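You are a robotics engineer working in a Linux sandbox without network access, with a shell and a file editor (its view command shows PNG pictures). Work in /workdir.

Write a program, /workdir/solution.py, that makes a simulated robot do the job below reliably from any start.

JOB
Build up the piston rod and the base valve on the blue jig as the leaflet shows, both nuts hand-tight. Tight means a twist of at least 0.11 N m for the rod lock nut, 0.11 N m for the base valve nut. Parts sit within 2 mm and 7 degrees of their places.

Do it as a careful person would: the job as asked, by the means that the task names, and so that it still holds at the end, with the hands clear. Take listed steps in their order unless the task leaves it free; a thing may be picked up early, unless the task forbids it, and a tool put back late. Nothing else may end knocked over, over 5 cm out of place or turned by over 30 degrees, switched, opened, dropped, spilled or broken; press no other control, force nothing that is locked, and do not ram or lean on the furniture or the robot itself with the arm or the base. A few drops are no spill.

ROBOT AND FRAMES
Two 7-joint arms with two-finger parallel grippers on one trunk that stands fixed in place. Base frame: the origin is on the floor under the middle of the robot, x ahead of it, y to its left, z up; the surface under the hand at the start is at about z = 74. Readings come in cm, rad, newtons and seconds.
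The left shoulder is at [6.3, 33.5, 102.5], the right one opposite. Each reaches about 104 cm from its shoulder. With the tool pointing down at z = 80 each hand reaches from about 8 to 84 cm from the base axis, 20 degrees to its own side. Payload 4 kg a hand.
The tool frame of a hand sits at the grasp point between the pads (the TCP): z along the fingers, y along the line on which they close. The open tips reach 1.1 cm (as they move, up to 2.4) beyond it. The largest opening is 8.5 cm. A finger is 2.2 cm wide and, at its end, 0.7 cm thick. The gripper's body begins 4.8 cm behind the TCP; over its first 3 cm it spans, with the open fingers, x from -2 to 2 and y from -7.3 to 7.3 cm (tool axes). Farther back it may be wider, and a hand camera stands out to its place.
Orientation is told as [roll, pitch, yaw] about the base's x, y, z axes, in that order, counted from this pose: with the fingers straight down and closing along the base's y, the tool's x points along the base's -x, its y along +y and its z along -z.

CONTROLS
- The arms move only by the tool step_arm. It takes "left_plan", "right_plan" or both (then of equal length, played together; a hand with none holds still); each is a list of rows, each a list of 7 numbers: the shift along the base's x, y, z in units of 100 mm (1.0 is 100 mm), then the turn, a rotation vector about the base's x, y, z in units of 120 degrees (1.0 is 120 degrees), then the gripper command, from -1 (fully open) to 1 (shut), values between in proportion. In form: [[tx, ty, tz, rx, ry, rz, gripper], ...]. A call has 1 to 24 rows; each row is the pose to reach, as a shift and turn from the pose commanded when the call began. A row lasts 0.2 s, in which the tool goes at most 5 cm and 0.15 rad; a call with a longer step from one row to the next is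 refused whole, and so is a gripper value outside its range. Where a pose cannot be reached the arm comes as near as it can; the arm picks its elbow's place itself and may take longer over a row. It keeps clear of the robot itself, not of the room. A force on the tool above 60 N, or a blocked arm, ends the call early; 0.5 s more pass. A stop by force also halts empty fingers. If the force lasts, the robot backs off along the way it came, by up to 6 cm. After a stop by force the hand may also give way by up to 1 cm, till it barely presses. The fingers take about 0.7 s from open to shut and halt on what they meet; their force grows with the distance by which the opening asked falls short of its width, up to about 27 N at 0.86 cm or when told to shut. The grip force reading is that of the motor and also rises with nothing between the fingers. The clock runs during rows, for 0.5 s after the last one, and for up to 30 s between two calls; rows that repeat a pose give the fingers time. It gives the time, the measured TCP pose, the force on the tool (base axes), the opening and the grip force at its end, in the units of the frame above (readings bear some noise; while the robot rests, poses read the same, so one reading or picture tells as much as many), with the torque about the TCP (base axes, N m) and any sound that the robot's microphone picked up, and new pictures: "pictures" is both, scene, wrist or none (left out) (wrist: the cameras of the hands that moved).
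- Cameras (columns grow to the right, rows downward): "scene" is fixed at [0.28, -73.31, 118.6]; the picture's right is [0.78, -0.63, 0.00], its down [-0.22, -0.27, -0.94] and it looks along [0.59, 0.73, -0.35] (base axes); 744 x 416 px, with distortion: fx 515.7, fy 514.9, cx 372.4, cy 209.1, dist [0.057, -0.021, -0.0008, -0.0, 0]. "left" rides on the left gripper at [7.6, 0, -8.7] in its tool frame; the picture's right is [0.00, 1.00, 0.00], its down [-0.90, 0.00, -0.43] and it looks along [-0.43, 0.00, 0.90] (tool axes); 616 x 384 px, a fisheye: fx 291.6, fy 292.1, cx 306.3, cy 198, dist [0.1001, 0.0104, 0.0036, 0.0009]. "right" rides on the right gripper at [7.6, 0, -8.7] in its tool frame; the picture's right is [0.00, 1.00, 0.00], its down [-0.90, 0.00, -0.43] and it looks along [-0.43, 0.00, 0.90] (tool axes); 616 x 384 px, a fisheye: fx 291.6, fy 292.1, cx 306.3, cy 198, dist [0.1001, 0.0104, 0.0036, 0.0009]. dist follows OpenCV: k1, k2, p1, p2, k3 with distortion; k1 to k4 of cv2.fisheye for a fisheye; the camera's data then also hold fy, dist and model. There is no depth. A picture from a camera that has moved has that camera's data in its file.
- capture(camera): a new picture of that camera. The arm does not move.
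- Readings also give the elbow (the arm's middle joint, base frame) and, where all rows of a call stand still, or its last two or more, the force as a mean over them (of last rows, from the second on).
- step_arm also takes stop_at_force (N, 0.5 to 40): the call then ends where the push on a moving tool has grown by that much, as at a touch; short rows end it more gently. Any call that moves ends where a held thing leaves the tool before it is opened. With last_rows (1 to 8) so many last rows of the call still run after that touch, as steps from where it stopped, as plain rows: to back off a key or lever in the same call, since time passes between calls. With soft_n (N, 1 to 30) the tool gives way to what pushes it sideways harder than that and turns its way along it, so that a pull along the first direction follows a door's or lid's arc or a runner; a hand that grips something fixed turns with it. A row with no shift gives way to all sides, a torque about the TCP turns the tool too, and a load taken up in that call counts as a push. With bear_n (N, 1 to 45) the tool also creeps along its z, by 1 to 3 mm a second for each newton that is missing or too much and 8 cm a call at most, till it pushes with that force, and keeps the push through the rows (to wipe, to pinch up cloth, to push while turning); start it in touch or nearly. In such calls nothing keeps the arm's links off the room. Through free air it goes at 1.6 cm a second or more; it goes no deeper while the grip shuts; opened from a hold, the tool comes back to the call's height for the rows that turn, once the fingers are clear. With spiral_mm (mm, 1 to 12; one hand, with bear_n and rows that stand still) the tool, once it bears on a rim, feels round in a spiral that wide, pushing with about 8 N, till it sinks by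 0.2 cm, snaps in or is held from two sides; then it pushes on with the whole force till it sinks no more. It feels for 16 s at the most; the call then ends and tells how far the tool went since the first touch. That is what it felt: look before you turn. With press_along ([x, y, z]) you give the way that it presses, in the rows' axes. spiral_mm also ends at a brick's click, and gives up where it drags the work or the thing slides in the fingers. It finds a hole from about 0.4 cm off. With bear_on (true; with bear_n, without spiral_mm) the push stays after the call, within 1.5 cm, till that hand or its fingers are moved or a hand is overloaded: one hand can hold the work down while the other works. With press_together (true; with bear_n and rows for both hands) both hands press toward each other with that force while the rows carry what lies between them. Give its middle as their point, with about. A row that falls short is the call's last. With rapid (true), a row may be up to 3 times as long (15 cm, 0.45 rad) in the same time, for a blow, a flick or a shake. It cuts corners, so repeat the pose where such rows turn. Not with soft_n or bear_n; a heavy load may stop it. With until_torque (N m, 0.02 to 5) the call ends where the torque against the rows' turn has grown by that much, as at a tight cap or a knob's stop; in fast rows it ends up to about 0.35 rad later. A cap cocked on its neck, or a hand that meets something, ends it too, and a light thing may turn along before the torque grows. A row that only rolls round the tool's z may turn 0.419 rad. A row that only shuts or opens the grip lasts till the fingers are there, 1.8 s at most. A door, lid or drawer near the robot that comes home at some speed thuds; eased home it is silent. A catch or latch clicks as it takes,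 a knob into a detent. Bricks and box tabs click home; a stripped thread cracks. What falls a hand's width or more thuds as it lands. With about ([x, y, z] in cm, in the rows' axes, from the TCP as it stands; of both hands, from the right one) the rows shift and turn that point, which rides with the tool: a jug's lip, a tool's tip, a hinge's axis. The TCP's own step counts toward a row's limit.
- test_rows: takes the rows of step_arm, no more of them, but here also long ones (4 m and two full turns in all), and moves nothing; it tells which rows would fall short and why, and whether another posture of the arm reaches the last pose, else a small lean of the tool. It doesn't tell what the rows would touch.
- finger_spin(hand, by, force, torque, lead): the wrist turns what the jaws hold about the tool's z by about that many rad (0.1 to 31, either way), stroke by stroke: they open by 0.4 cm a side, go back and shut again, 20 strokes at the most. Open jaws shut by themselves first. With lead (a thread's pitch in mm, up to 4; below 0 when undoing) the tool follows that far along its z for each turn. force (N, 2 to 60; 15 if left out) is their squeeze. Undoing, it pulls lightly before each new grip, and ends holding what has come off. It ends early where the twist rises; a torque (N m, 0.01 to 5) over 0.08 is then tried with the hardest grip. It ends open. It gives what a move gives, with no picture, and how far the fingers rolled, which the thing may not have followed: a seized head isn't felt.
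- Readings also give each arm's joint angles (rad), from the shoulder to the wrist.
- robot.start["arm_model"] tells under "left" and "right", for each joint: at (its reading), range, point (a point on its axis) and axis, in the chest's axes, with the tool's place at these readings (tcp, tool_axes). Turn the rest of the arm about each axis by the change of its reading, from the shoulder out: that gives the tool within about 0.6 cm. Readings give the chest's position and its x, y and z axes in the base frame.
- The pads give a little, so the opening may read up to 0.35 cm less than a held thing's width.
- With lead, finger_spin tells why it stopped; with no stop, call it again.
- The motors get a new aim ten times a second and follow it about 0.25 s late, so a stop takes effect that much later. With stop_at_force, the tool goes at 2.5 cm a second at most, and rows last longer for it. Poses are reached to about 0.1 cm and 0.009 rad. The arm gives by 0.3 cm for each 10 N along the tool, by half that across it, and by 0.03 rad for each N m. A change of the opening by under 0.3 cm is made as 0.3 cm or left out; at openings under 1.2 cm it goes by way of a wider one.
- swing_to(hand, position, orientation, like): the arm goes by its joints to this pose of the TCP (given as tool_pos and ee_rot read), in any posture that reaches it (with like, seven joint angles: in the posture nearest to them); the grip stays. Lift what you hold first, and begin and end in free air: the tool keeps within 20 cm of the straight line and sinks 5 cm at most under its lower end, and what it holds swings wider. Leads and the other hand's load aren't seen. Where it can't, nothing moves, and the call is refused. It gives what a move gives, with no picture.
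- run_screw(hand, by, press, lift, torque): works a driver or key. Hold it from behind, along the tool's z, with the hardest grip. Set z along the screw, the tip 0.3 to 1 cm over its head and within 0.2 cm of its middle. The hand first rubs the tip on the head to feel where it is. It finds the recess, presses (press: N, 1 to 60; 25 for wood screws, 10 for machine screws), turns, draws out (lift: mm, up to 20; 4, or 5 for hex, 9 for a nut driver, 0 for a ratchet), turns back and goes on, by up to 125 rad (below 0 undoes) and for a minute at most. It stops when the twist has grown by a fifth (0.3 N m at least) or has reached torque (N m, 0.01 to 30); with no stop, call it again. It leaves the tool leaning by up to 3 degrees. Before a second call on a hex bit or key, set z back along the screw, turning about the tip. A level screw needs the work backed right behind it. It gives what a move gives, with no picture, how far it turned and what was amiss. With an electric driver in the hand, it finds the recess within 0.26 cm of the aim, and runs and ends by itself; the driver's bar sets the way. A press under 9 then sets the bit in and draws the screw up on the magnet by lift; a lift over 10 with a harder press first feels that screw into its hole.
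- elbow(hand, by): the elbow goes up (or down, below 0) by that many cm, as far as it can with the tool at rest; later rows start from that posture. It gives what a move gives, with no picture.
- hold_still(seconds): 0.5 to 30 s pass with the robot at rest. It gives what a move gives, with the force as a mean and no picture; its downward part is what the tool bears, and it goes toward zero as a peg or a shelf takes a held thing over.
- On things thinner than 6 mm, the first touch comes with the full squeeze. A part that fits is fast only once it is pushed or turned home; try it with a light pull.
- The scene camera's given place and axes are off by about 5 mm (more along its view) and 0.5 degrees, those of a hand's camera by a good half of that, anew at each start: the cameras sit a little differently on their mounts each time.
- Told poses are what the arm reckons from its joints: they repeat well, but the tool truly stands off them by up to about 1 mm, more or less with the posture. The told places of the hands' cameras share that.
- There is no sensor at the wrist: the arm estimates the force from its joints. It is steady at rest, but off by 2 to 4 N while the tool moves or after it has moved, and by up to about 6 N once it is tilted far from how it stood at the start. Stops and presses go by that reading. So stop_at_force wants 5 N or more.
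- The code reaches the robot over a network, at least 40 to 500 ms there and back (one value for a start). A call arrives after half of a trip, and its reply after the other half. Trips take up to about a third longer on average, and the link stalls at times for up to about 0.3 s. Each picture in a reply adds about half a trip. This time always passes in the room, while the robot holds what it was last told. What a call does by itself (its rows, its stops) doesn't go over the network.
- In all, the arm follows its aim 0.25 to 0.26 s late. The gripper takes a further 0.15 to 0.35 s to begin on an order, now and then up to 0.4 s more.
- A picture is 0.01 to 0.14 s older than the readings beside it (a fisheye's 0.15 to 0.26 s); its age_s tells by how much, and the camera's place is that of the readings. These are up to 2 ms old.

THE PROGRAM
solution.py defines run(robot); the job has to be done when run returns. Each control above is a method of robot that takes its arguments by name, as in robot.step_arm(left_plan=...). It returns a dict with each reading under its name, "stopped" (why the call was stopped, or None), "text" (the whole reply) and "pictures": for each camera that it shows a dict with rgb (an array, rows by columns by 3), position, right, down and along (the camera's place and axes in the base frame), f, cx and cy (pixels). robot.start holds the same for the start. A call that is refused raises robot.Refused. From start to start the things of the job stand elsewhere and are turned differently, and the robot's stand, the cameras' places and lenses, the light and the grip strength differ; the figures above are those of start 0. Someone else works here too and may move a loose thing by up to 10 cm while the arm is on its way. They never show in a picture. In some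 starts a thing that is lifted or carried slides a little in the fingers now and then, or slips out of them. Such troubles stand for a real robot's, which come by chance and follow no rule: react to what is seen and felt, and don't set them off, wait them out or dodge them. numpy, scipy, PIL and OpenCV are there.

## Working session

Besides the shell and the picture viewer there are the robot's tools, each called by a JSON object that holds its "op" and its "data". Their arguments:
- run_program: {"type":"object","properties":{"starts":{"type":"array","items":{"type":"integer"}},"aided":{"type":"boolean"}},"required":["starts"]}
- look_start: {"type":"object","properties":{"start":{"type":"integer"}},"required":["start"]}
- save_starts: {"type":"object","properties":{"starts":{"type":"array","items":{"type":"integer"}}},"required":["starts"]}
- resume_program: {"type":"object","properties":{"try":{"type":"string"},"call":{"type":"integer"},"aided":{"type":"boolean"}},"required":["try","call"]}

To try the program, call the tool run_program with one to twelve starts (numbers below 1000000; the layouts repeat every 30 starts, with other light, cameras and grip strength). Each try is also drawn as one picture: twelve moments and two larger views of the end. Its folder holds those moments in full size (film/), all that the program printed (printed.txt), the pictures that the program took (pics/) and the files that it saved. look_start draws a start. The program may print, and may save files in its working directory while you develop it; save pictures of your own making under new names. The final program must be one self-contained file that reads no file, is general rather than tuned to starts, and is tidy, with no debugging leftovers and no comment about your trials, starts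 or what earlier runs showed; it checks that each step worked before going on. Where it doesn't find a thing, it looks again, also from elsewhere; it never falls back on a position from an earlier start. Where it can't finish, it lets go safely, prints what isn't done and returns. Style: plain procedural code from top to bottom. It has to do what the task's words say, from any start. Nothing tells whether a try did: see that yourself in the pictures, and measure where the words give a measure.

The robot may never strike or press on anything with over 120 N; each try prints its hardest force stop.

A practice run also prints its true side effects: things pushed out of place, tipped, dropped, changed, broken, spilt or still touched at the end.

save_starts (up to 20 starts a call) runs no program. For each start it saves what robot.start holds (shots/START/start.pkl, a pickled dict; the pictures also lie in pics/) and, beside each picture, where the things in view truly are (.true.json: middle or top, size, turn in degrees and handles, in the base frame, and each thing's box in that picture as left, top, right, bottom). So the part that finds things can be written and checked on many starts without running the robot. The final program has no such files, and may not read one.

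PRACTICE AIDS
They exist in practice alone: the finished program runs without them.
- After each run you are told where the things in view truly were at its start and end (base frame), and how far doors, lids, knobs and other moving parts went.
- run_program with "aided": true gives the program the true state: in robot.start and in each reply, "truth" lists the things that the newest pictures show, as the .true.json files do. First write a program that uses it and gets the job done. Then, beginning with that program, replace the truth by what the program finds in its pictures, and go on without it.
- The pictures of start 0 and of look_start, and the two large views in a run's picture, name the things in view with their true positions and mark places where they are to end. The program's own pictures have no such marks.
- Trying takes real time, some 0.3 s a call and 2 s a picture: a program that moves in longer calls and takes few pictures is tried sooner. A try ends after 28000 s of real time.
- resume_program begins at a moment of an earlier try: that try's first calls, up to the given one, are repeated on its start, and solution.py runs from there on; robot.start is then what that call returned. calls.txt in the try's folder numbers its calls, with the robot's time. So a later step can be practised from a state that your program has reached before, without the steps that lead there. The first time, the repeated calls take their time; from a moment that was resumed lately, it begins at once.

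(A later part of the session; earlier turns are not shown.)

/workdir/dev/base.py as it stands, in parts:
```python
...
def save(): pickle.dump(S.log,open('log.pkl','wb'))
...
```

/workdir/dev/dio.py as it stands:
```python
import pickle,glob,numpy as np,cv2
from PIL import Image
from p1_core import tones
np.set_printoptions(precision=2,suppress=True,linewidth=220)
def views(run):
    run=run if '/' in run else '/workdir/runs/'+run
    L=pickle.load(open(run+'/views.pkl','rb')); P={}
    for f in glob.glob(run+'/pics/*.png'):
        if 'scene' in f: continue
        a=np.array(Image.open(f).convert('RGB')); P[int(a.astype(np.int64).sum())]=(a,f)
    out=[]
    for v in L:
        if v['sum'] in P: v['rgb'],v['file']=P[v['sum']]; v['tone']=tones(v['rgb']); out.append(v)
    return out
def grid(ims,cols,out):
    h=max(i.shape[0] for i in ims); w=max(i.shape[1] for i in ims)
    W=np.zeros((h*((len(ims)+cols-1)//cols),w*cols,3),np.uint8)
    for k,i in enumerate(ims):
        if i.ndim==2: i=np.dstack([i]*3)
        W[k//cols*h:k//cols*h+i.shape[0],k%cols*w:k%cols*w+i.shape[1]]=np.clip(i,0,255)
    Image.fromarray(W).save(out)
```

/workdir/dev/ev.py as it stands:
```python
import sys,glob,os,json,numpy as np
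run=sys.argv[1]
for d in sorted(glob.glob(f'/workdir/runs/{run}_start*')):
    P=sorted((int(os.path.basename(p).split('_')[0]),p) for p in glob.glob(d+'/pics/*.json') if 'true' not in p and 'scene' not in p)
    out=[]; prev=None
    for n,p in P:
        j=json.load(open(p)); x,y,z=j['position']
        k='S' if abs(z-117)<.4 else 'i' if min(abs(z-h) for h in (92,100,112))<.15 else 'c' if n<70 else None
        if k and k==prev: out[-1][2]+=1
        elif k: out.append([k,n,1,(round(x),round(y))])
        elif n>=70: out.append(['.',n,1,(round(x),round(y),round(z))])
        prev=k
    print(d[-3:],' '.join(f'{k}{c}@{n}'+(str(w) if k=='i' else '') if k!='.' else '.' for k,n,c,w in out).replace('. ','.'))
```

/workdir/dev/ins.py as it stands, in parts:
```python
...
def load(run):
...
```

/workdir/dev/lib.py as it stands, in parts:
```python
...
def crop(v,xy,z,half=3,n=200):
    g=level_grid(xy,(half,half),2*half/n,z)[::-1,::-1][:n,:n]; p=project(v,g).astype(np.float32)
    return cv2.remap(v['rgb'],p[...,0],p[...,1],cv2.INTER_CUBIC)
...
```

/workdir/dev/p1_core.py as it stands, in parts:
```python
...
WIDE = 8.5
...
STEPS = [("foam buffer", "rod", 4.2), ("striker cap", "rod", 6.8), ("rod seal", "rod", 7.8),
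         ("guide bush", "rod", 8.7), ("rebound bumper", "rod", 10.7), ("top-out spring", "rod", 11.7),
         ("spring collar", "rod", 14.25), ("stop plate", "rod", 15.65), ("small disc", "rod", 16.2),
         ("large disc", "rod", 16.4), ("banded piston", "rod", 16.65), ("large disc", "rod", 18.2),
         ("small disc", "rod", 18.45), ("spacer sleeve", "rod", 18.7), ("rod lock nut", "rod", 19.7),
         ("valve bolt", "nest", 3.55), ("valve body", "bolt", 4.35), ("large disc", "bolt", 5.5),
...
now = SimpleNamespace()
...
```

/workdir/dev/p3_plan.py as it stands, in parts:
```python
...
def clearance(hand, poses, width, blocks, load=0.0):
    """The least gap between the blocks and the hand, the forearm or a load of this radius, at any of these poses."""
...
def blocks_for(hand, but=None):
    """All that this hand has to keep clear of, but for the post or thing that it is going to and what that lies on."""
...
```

```bash
cd /workdir/dev; python ev.py 044; python ev.py 045; python - <<'EOF'
import glob,os,json,numpy as np
d='/workdir/runs/045_start431'
P=sorted((int(os.path.basename(p).split('_')[0]),p) for p in glob.glob(d+'/pics/*.json') if 'true' not in p and 'scene' not in p)
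print([(n,os.path.basename(p).split('_')[1][0],*np.round(json.load(open(p))['position']).astype(int).tolist()) for n,p in P if n>760 and abs(json.load(open(p))['position'][2]-117)>.4])
EOF
```

```text
420 c2@0 S12@6 c10@40 .................i1@217(55, 10) .....................................................................
421 c2@0 S12@6 c9@41 ...............i5@206(36, -5) S12@219 i5@250(44, 1) ..i1@283(60, -5) .........................S12@479 i10@508(33, -15) .........................................
422 c2@0 S12@6 c10@41 ................i1@213(60, 1) ...................S12@353 i5@382(66, -36) .i5@405(66, -36) ..............................................
423 c2@0 S12@6 c9@42 ......................i1@233(55, -6) .......S12@302 i5@331(56, -18) ..........S12@410 ....................................i5@789(52, -12) ....................
424 c2@0 S12@6 c10@40 ................i1@215(54, 19) ....................................................................
425 S1@0 c1@0 S12@6 c10@40 ..........i10@161(55, 7) ........i1@265(55, -6) .............................................................
426 c1@0 S13@0 c10@41 ....................i1@226(60, 5) .................................................................
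427 c2@0 S12@6 c10@41 ...................i1@227(55, 11) .........................................................i1@733(66, 1) ...........
428 c2@0 S12@6 c10@40 ...................i1@219(55, 1) .S12@236 i5@266(65, 5) .............................................i4@694(68, 5) .......................
429 c2@0 S12@6 c10@41 ..................i1@234(60, 5) ............................................................
430 c1@0 S13@0 c10@41 ..................i1@229(60, 5) ..............................................................
431 c2@0 S12@6 c9@41 .......S12@143 i10@176(72, 29) ..........i1@301(65, 9) ...............................................S24@746 i10@802(66, 0) ..................S12@925 i5@953(64, -8) ........S12@1031 i5@1059(64, -3) ..................
432 c2@0 S12@6 c10@41 ..................i1@221(55, 10) .........................S12@408 i5@437(54, 0) ...i5@470(54, 0) .i5@496(55, 0) .i5@522(55, -1) .i5@549(55, -1) .i5@572(55, 0) .i5@598(55, 1) .................................i5@933(53, -24) ............
433 c2@0 S12@6 c10@41 .................i1@221(55, 11) .......................................................i4@699(41, -29) ............
434 c2@0 S12@6 c10@41 ....................i1@225(60, 0) .........................................i10@638(52, -32) ....................
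435 c2@0 S12@6 c9@40 ..................i1@221(60, -5) ................i5@355(57, 2) S12@368 i5@398(66, 5) ..................................................
436 c2@0 S12@6 c8@41 ...i5@91(69, 11) .....................i1@260(60, -9) ......................S12@435 i5@464(50, -12) ...........i10@561(50, 8) ................................i5@890(66, -28) ....
437 c2@0 S12@6 c10@41 .........i10@151(41, 19) ..........i1@259(55, 4) ........................................................i5@755(46, 0) ............
438 c2@0 S12@6 c10@41 .................i1@215(60, 0) ...........................................................
439 S1@0 c1@0 S12@6 c10@41 .................i1@223(56, 4) ..............................................i4@675(63, 14) ................
[(802, 'r', 66, 0, 92), (804, 'r', 54, -7, 92), (806, 'r', 60, 11, 92), (808, 'r', 72, -11, 92), (810, 'r', 74, 4, 92), (814, 'r', 59, -5, 92), (816, 'r', 52, -17, 92), (818, 'r', 48, 1, 92), (821, 'r', 70, -11, 92), (823, 'r', 64, 3, 92), (827, 'r', 59, -5, 94), (835, 'r', 65, -5, 97), (843, 'r', 65, -5, 94), (847, 'r', 75, -18, 94), (855, 'r', 65, -5, 97), (864, 'r', 65, -5, 95), (868, 'r', 70, -2, 96), (870, 'r', 70, -2, 96), (874, 'r', 56, -37, 92), (886, 'r', 62, -38, 92), (888, 'r', 70, -2, 95), (889, 'r', 70, -2, 95), (895, 'r', 75, 1, 92), (898, 'r', 70, -2, 96), (902, 'r', 70, -2, 95), (904, 'r', 70, -2, 95), (909, 'r', 62, -32, 91), (913, 'r', 62, -33, 91), (953, 'r', 64, -8, 92), (955, 'r', 50, -8, 92), (957, 'r', 64, 5, 92), (959, 'r', 64, -21, 92), (961, 'r', 73, -8, 92), (965, 'r', 64, -8, 91), (969, 'r', 64, -8, 91), (977, 'r', 71, -3, 94), (989, 'r', 54, -4, 91), (993, 'r', 54, -4, 91), (1002, 'r', 71, -2, 94), (1015, 'r', 54, -16, 91), (1019, 'r', 54, -16, 91), (1059, 'r', 64, -3, 92), (1061, 'r', 51, -2, 92),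 (1063, 'r', 64, 10, 92), (1065, 'r', 64, -15, 92), (1067, 'r', 73, -2, 92), (1071, 'r', 64, -3, 91), (1075, 'r', 64, -3, 91), (1083, 'r', 72, -2, 94), (1095, 'r', 54, -4, 91), (1100, 'r', 54, -4, 91), (1108, 'r', 72, -2, 94), (1121, 'r', 54, -16, 91), (1125, 'r', 54, -16, 91), (1133, 'r', 71, -2, 94), (1145, 'r', 54, -4, 91), (1149, 'r', 54, -4, 91), (1158, 'r', 71, -2, 94), (1171, 'r', 54, -16, 91), (1175, 'r', 54, -16, 91), (1183, 'r', 71, -2, 94), (1196, 'r', 54, -4, 91), (1200, 'r', 54, -4, 91), (1209, 'r', 71, -2, 94)]
```

View /workdir/runs/045_start431/film.png

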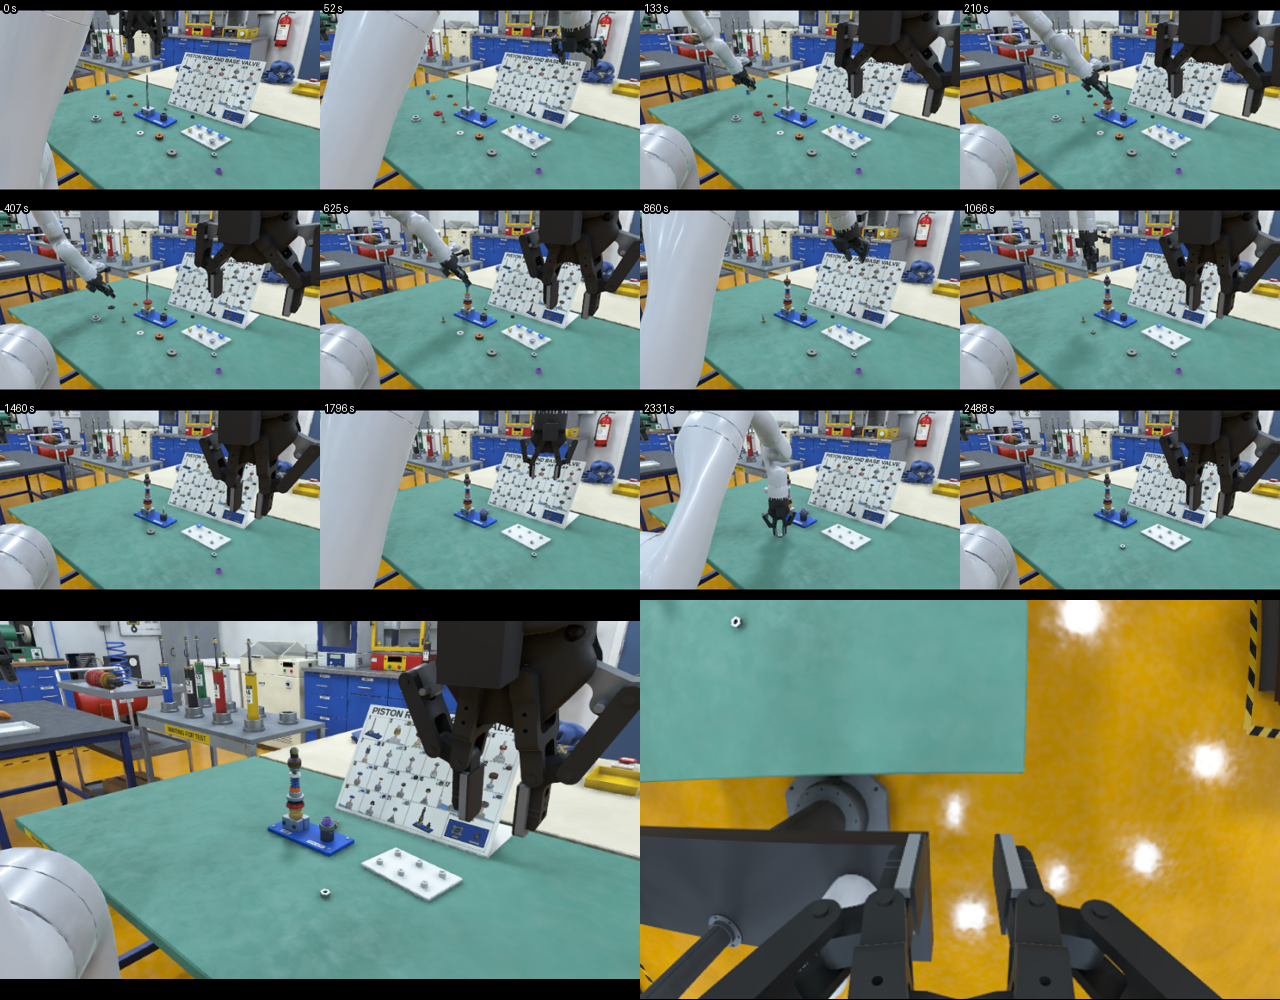

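```bash
cd /workdir/dev; cat > mo.py <<'EOF'
import sys,glob,json,numpy as np
from PIL import Image, ImageDraw
d='/workdir/runs/'+sys.argv[1]; N=[int(a) for a in sys.argv[2:]]
W,H=330,300; C=4
M=Image.new('RGB',(W*C,H*((len(N)+C-1)//C)))
for k,n in enumerate(N):
    p=[p for p in glob.glob(f'{d}/pics/{n:03d}_*.png') if 'scene' not in p][0]; j=json.load(open(p[:-3]+'json'))
    im=Image.open(p).convert('RGB').crop((166,40,446,295)).resize((W,H),Image.LANCZOS)
    ImageDraw.Draw(im).text((4,4),f'{n} {np.round(j["position"],1)}',fill='yellow'); M.paste(im,(k%C*W,k//C*H))
M.save('/tmp/mo.png')
EOF
python mo.py 045_start431 864 870 886 888 889 895 898 904 977 1002 1083 1209
```

```text
(no output)
```

View /tmp/mo.png

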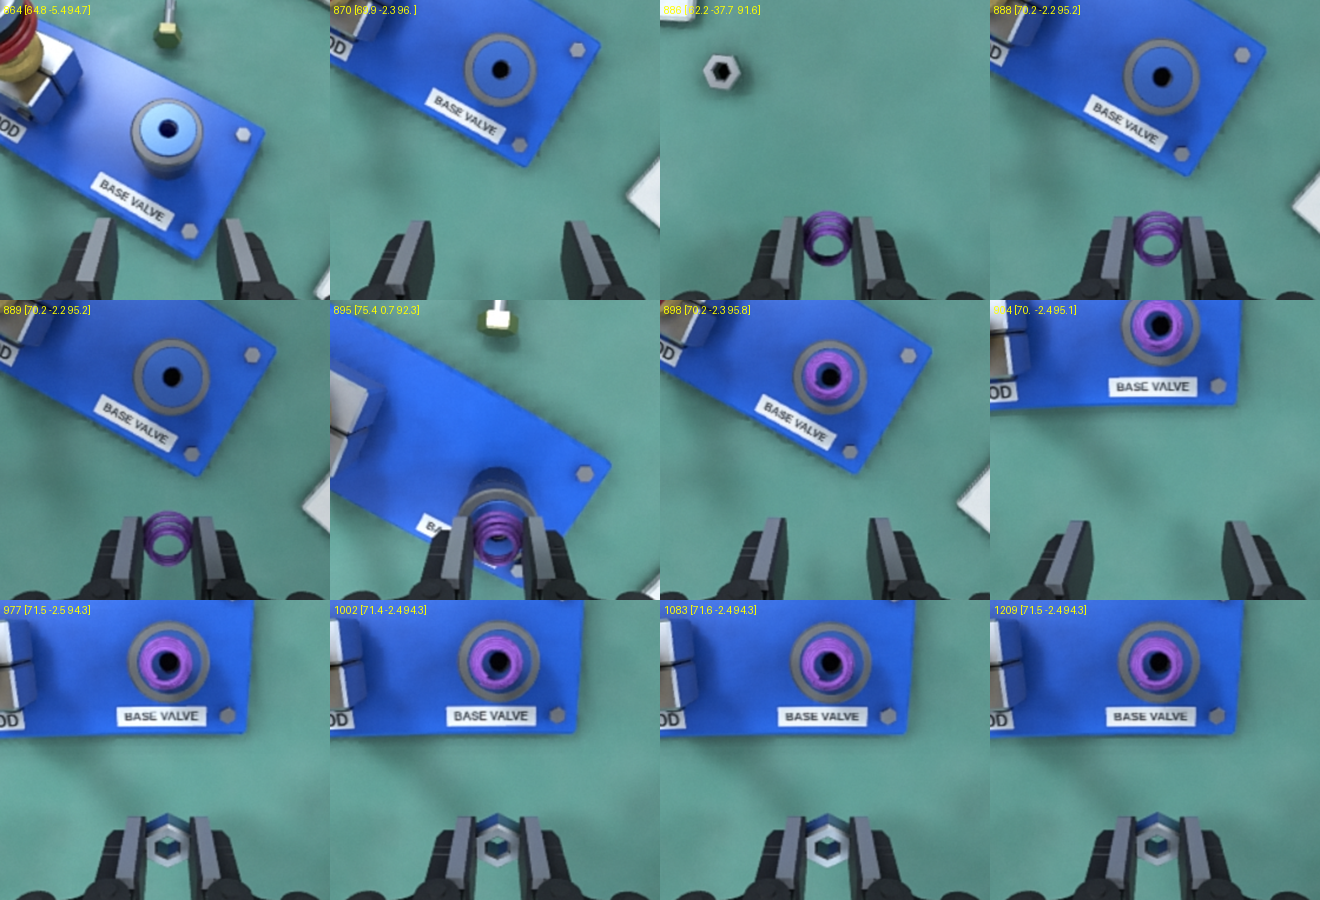

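```bash
cd /workdir/dev; ls ../runs/045_start431/pics | grep png | awk -F_ '$1>670 && $1<846' | tr '\n' ' '; python mo.py 045_start431 $(ls ../runs/045_start431/pics | grep png | awk -F_ '$1>690 && $1<745 {print $1+0}' | tail -8) 802 827 835 843
```

```text
681_left.png 686_right.png 688_right.png 692_right.png 696_right.png 698_right.png 702_right.png 711_right.png 719_right.png 723_right.png 725_right.png 727_right.png 731_right.png 739_right.png 746_left.png 748_left.png 750_left.png 752_left.png 754_left.png 756_left.png 760_right.png 762_right.png 764_right.png 766_right.png 768_right.png 770_right.png 774_left.png 776_left.png 778_left.png 780_left.png 783_left.png 785_left.png 789_right.png 791_right.png 793_right.png 795_right.png 797_right.png 799_right.png 802_right.png 804_right.png 806_right.png 808_right.png 810_right.png 814_right.png 816_right.png 818_right.png 821_right.png 823_right.png 827_right.png 835_right.png 843_right.png 
```

View /tmp/mo.png

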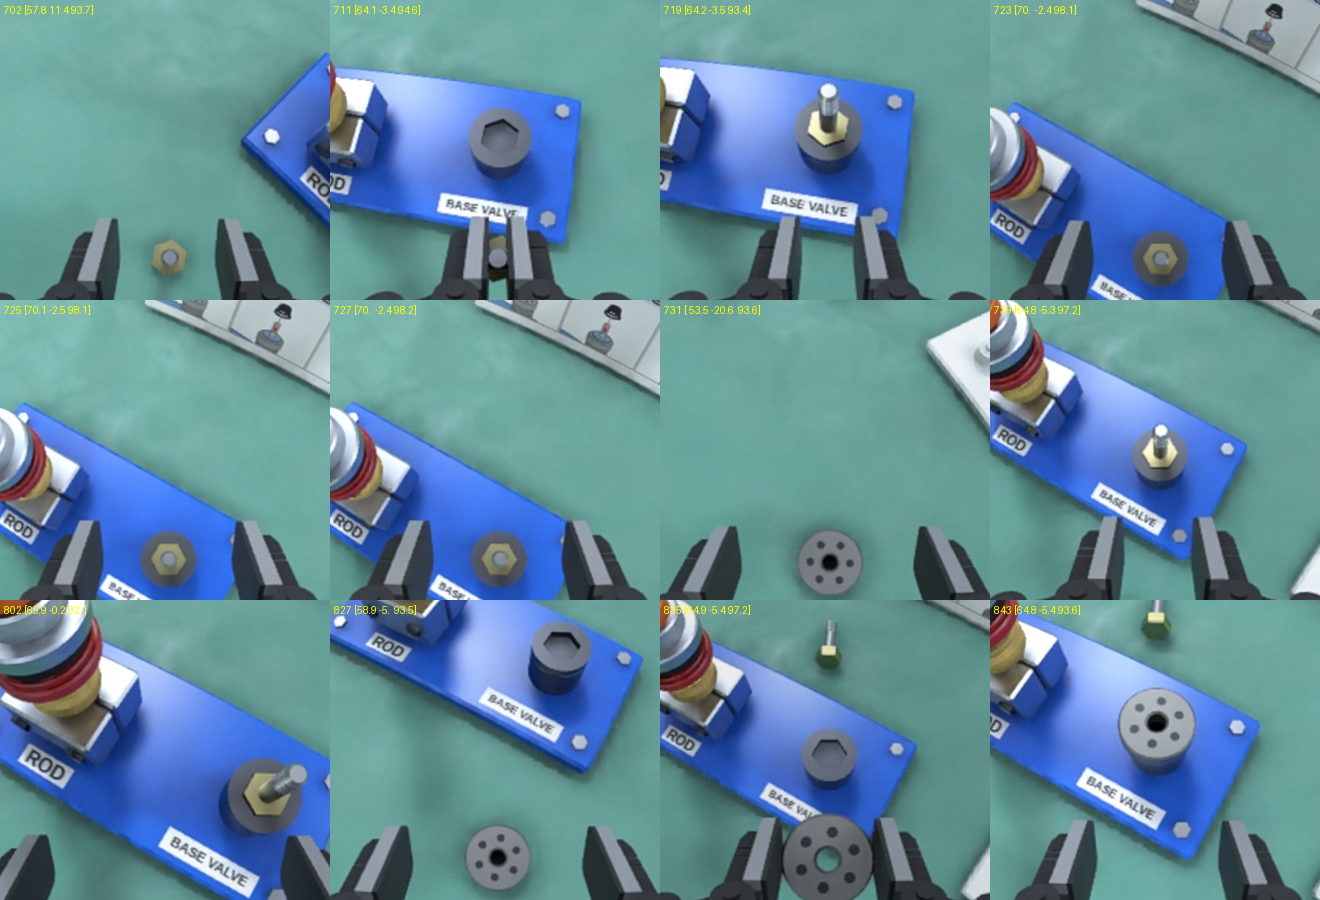

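```bash
cd /workdir/dev; python - <<'EOF'
import sys,glob,json,numpy as np
from PIL import Image, ImageDraw
d='/workdir/runs/045_start431'; N=[802,804,806,808,810,814,816,818,821,823]
W,H=400,250; C=4
M=Image.new('RGB',(W*C,H*3))
for k,n in enumerate(N):
    p=glob.glob(f'{d}/pics/{n:03d}_right.png')[0]; j=json.load(open(p[:-3]+'json'))
    im=Image.open(p).convert('RGB').resize((W,H),Image.LANCZOS)
    A=np.array([j['right'],j['down'],j['along']]); CA=np.array([[0, 1, 0], [-0.9026, 0, -0.4305], [-0.4305, 0, 0.9026]])
    T=A.T@CA; tcp=np.array(j['position'])-T@[7.6,0,-8.7]
    print(n,tcp.round(1),round(np.degrees(np.arctan2(T[0,1],-T[1,1]))),round(np.degrees(np.arctan2(T[2,0],-T[2,2]))))
    ImageDraw.Draw(im).text((4,4),f'{n} {np.round(j["position"],1)}',fill='yellow'); M.paste(im,(k%C*W,k//C*H))
M.save('/tmp/mo.png')
EOF
```

```text
802 [65.3 -0.6 80.5] 30 38
804 [56.8 -5.5 80.9] 30 56
806 [58.5 10.1 80.5] 30 35
808 [ 71.1 -11.8  80.5] 30 35
810 [68.7  1.4 82.1] 30 11
814 [56.5 -9.2 81.6] 60 15
816 [ 53.4 -14.6  80.7] 60 52
818 [45.3 -3.4 81.9] 60 12
821 [ 67.2 -15.9  81.9] 60 12
823 [58.9 -5.  85.1] 60 -12
```

View /tmp/mo.png

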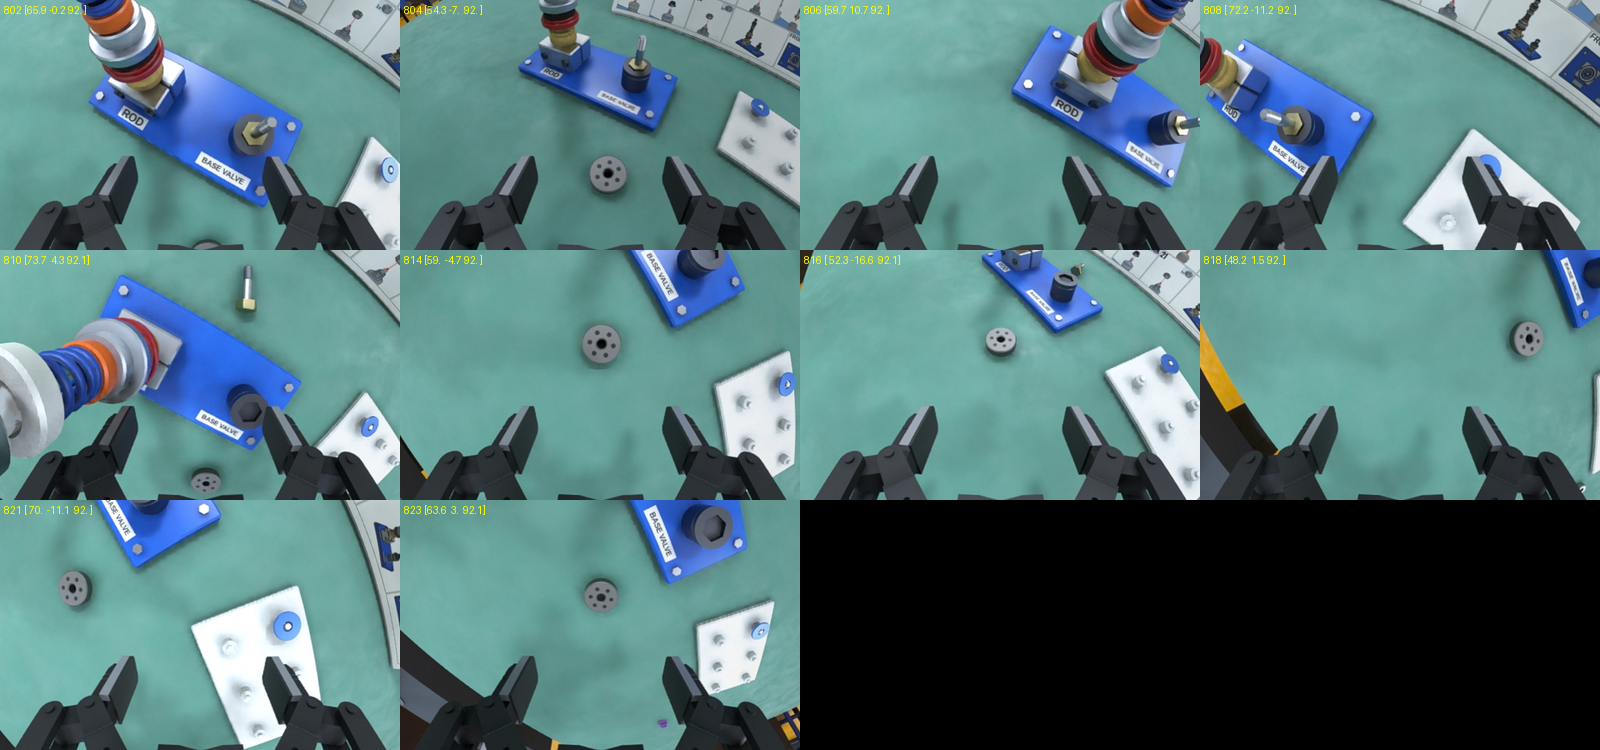

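```bash
cd /workdir/dev; cat lib.py; cat > e52.py <<'EOF'
from lib import *
now.jig=(np.array([70.0,3.0]),90.0); now.board=(np.array([71.5,-23.3]),-98); now.leaflet=(86,-18,24); now.things=[]; now.done=STEPS[:16]
B=blocks_for('right')
a,b,c=np.array([65.3,-.6,80.5,30,38]),np.array([71.1,-11.8,80.5,30,35]),np.array([68.7,1.4,82.1,30,11])
for n in (4,30): print(n,clearance('right',np.linspace(a,b,n),WIDE,B),clearance('right',np.linspace(a,c,n),WIDE,B))
EOF
python e52.py; ls ../runs/045_start432/pics | grep png | awk -F_ '$1>385 && $1<640 {print $1+0}' | tr '\n' ' '; python mo.py 045_start432 437 439 441 449 470 472 496 522 549 572 598 600
```

```text
import glob as _g
for _f in sorted(_g.glob('/workdir/dev/p[0-9]_*.py')): exec(compile(open(_f).read(),_f,'exec'))
from dio import views,grid as mgrid
import pickle,glob,sys,json
from PIL import Image
def crop(v,xy,z,half=3,n=200):
    g=level_grid(xy,(half,half),2*half/n,z)[::-1,::-1][:n,:n]; p=project(v,g).astype(np.float32)
    return cv2.remap(v['rgb'],p[...,0],p[...,1],cv2.INTER_CUBIC)
def label(im,s):
    im=np.ascontiguousarray(im); cv2.putText(im,s,(2,11),0,.38,(255,255,0),1); return im
import re,time
def restore(run):
    L=open(f'/workdir/runs/{run}/trace.txt').read().split('\n'); num=lambda s:[float(x) for x in re.findall(r'-?\d+\.?\d*(?:e-?\d+)?',s)]
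    f=[num(l.split('->')[1]) for l in L if 'fit_mount' in l and 'None' not in l]; now.jig=(np.array(f[-1][-3:-1]),f[-1][-1])
    s=[l for l in L if ' stock ' in l][0].split(' stock ')[1]; a,b=s.split(' board '); b,c=b.split(' leaflet ')
    now.board=(np.array(num(b)[:2]),num(b)[2]); now.leaflet=num(c); now.done=[]; now.todo=list(STEPS); now.hand=None
    now.things=[new_thing(n.strip(),np.array(num(x)),PEG_SEAT if PARTS[n.strip()].lift<0 else TABLE,0) for n,x in re.findall(r'([a-z -]+)\[(.*?)\]',a)]
4 0.6769381798427672 -0.6083333333333334
30 0.6769381798427672 -0.6083333333333334
393 397 408 410 413 415 417 419 423 425 427 429 431 433 437 439 441 443 445 451 453 457 470 472 474 476 478 483 496 498 500 502 504 510 522 524 526 528 531 536 549 551 553 555 557 561 572 575 577 579 581 585 598 600 602 604 606 611 626 634 Traceback (most recent call last):
  File "/workdir/dev/mo.py", line 7, in <module>
    p=[p for p in glob.glob(f'{d}/pics/{n:03d}_*.png') if 'scene' not in p][0]; j=json.load(open(p[:-3]+'json'))
      ~~~~~~~~~~~~~~~~~~~~~~~~~~~~~~~~~~~~~~~~~~~~~~~~~~~~~~~~~~~~~~~~~~~~~^^^
IndexError: list index out of range
```

View /tmp/mo.png

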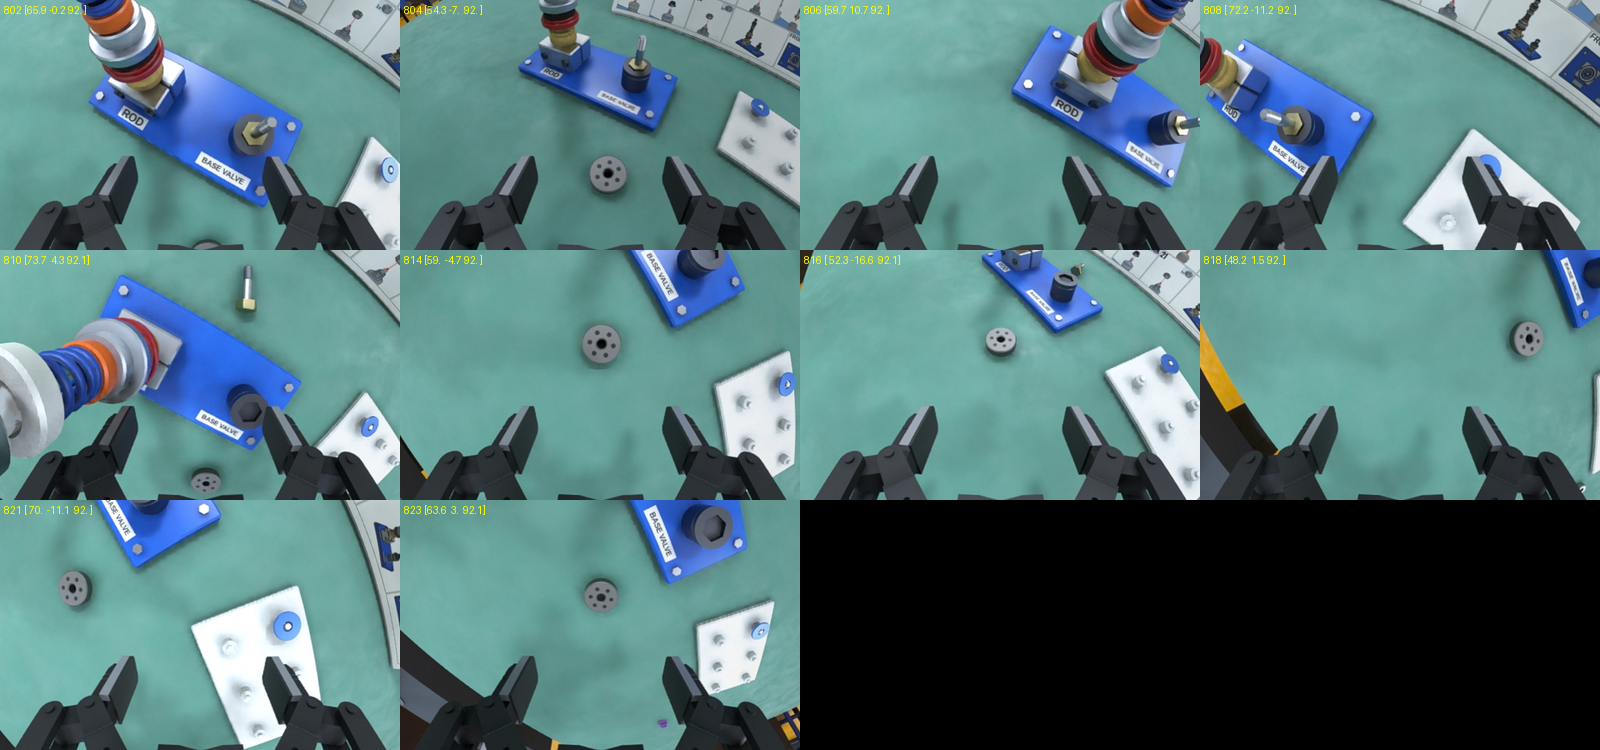

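```bash
cd /workdir/dev; python mo.py 045_start432 397 437 439 457 470 483 496 510 536 598 611 626
```

```text
(no output)
```

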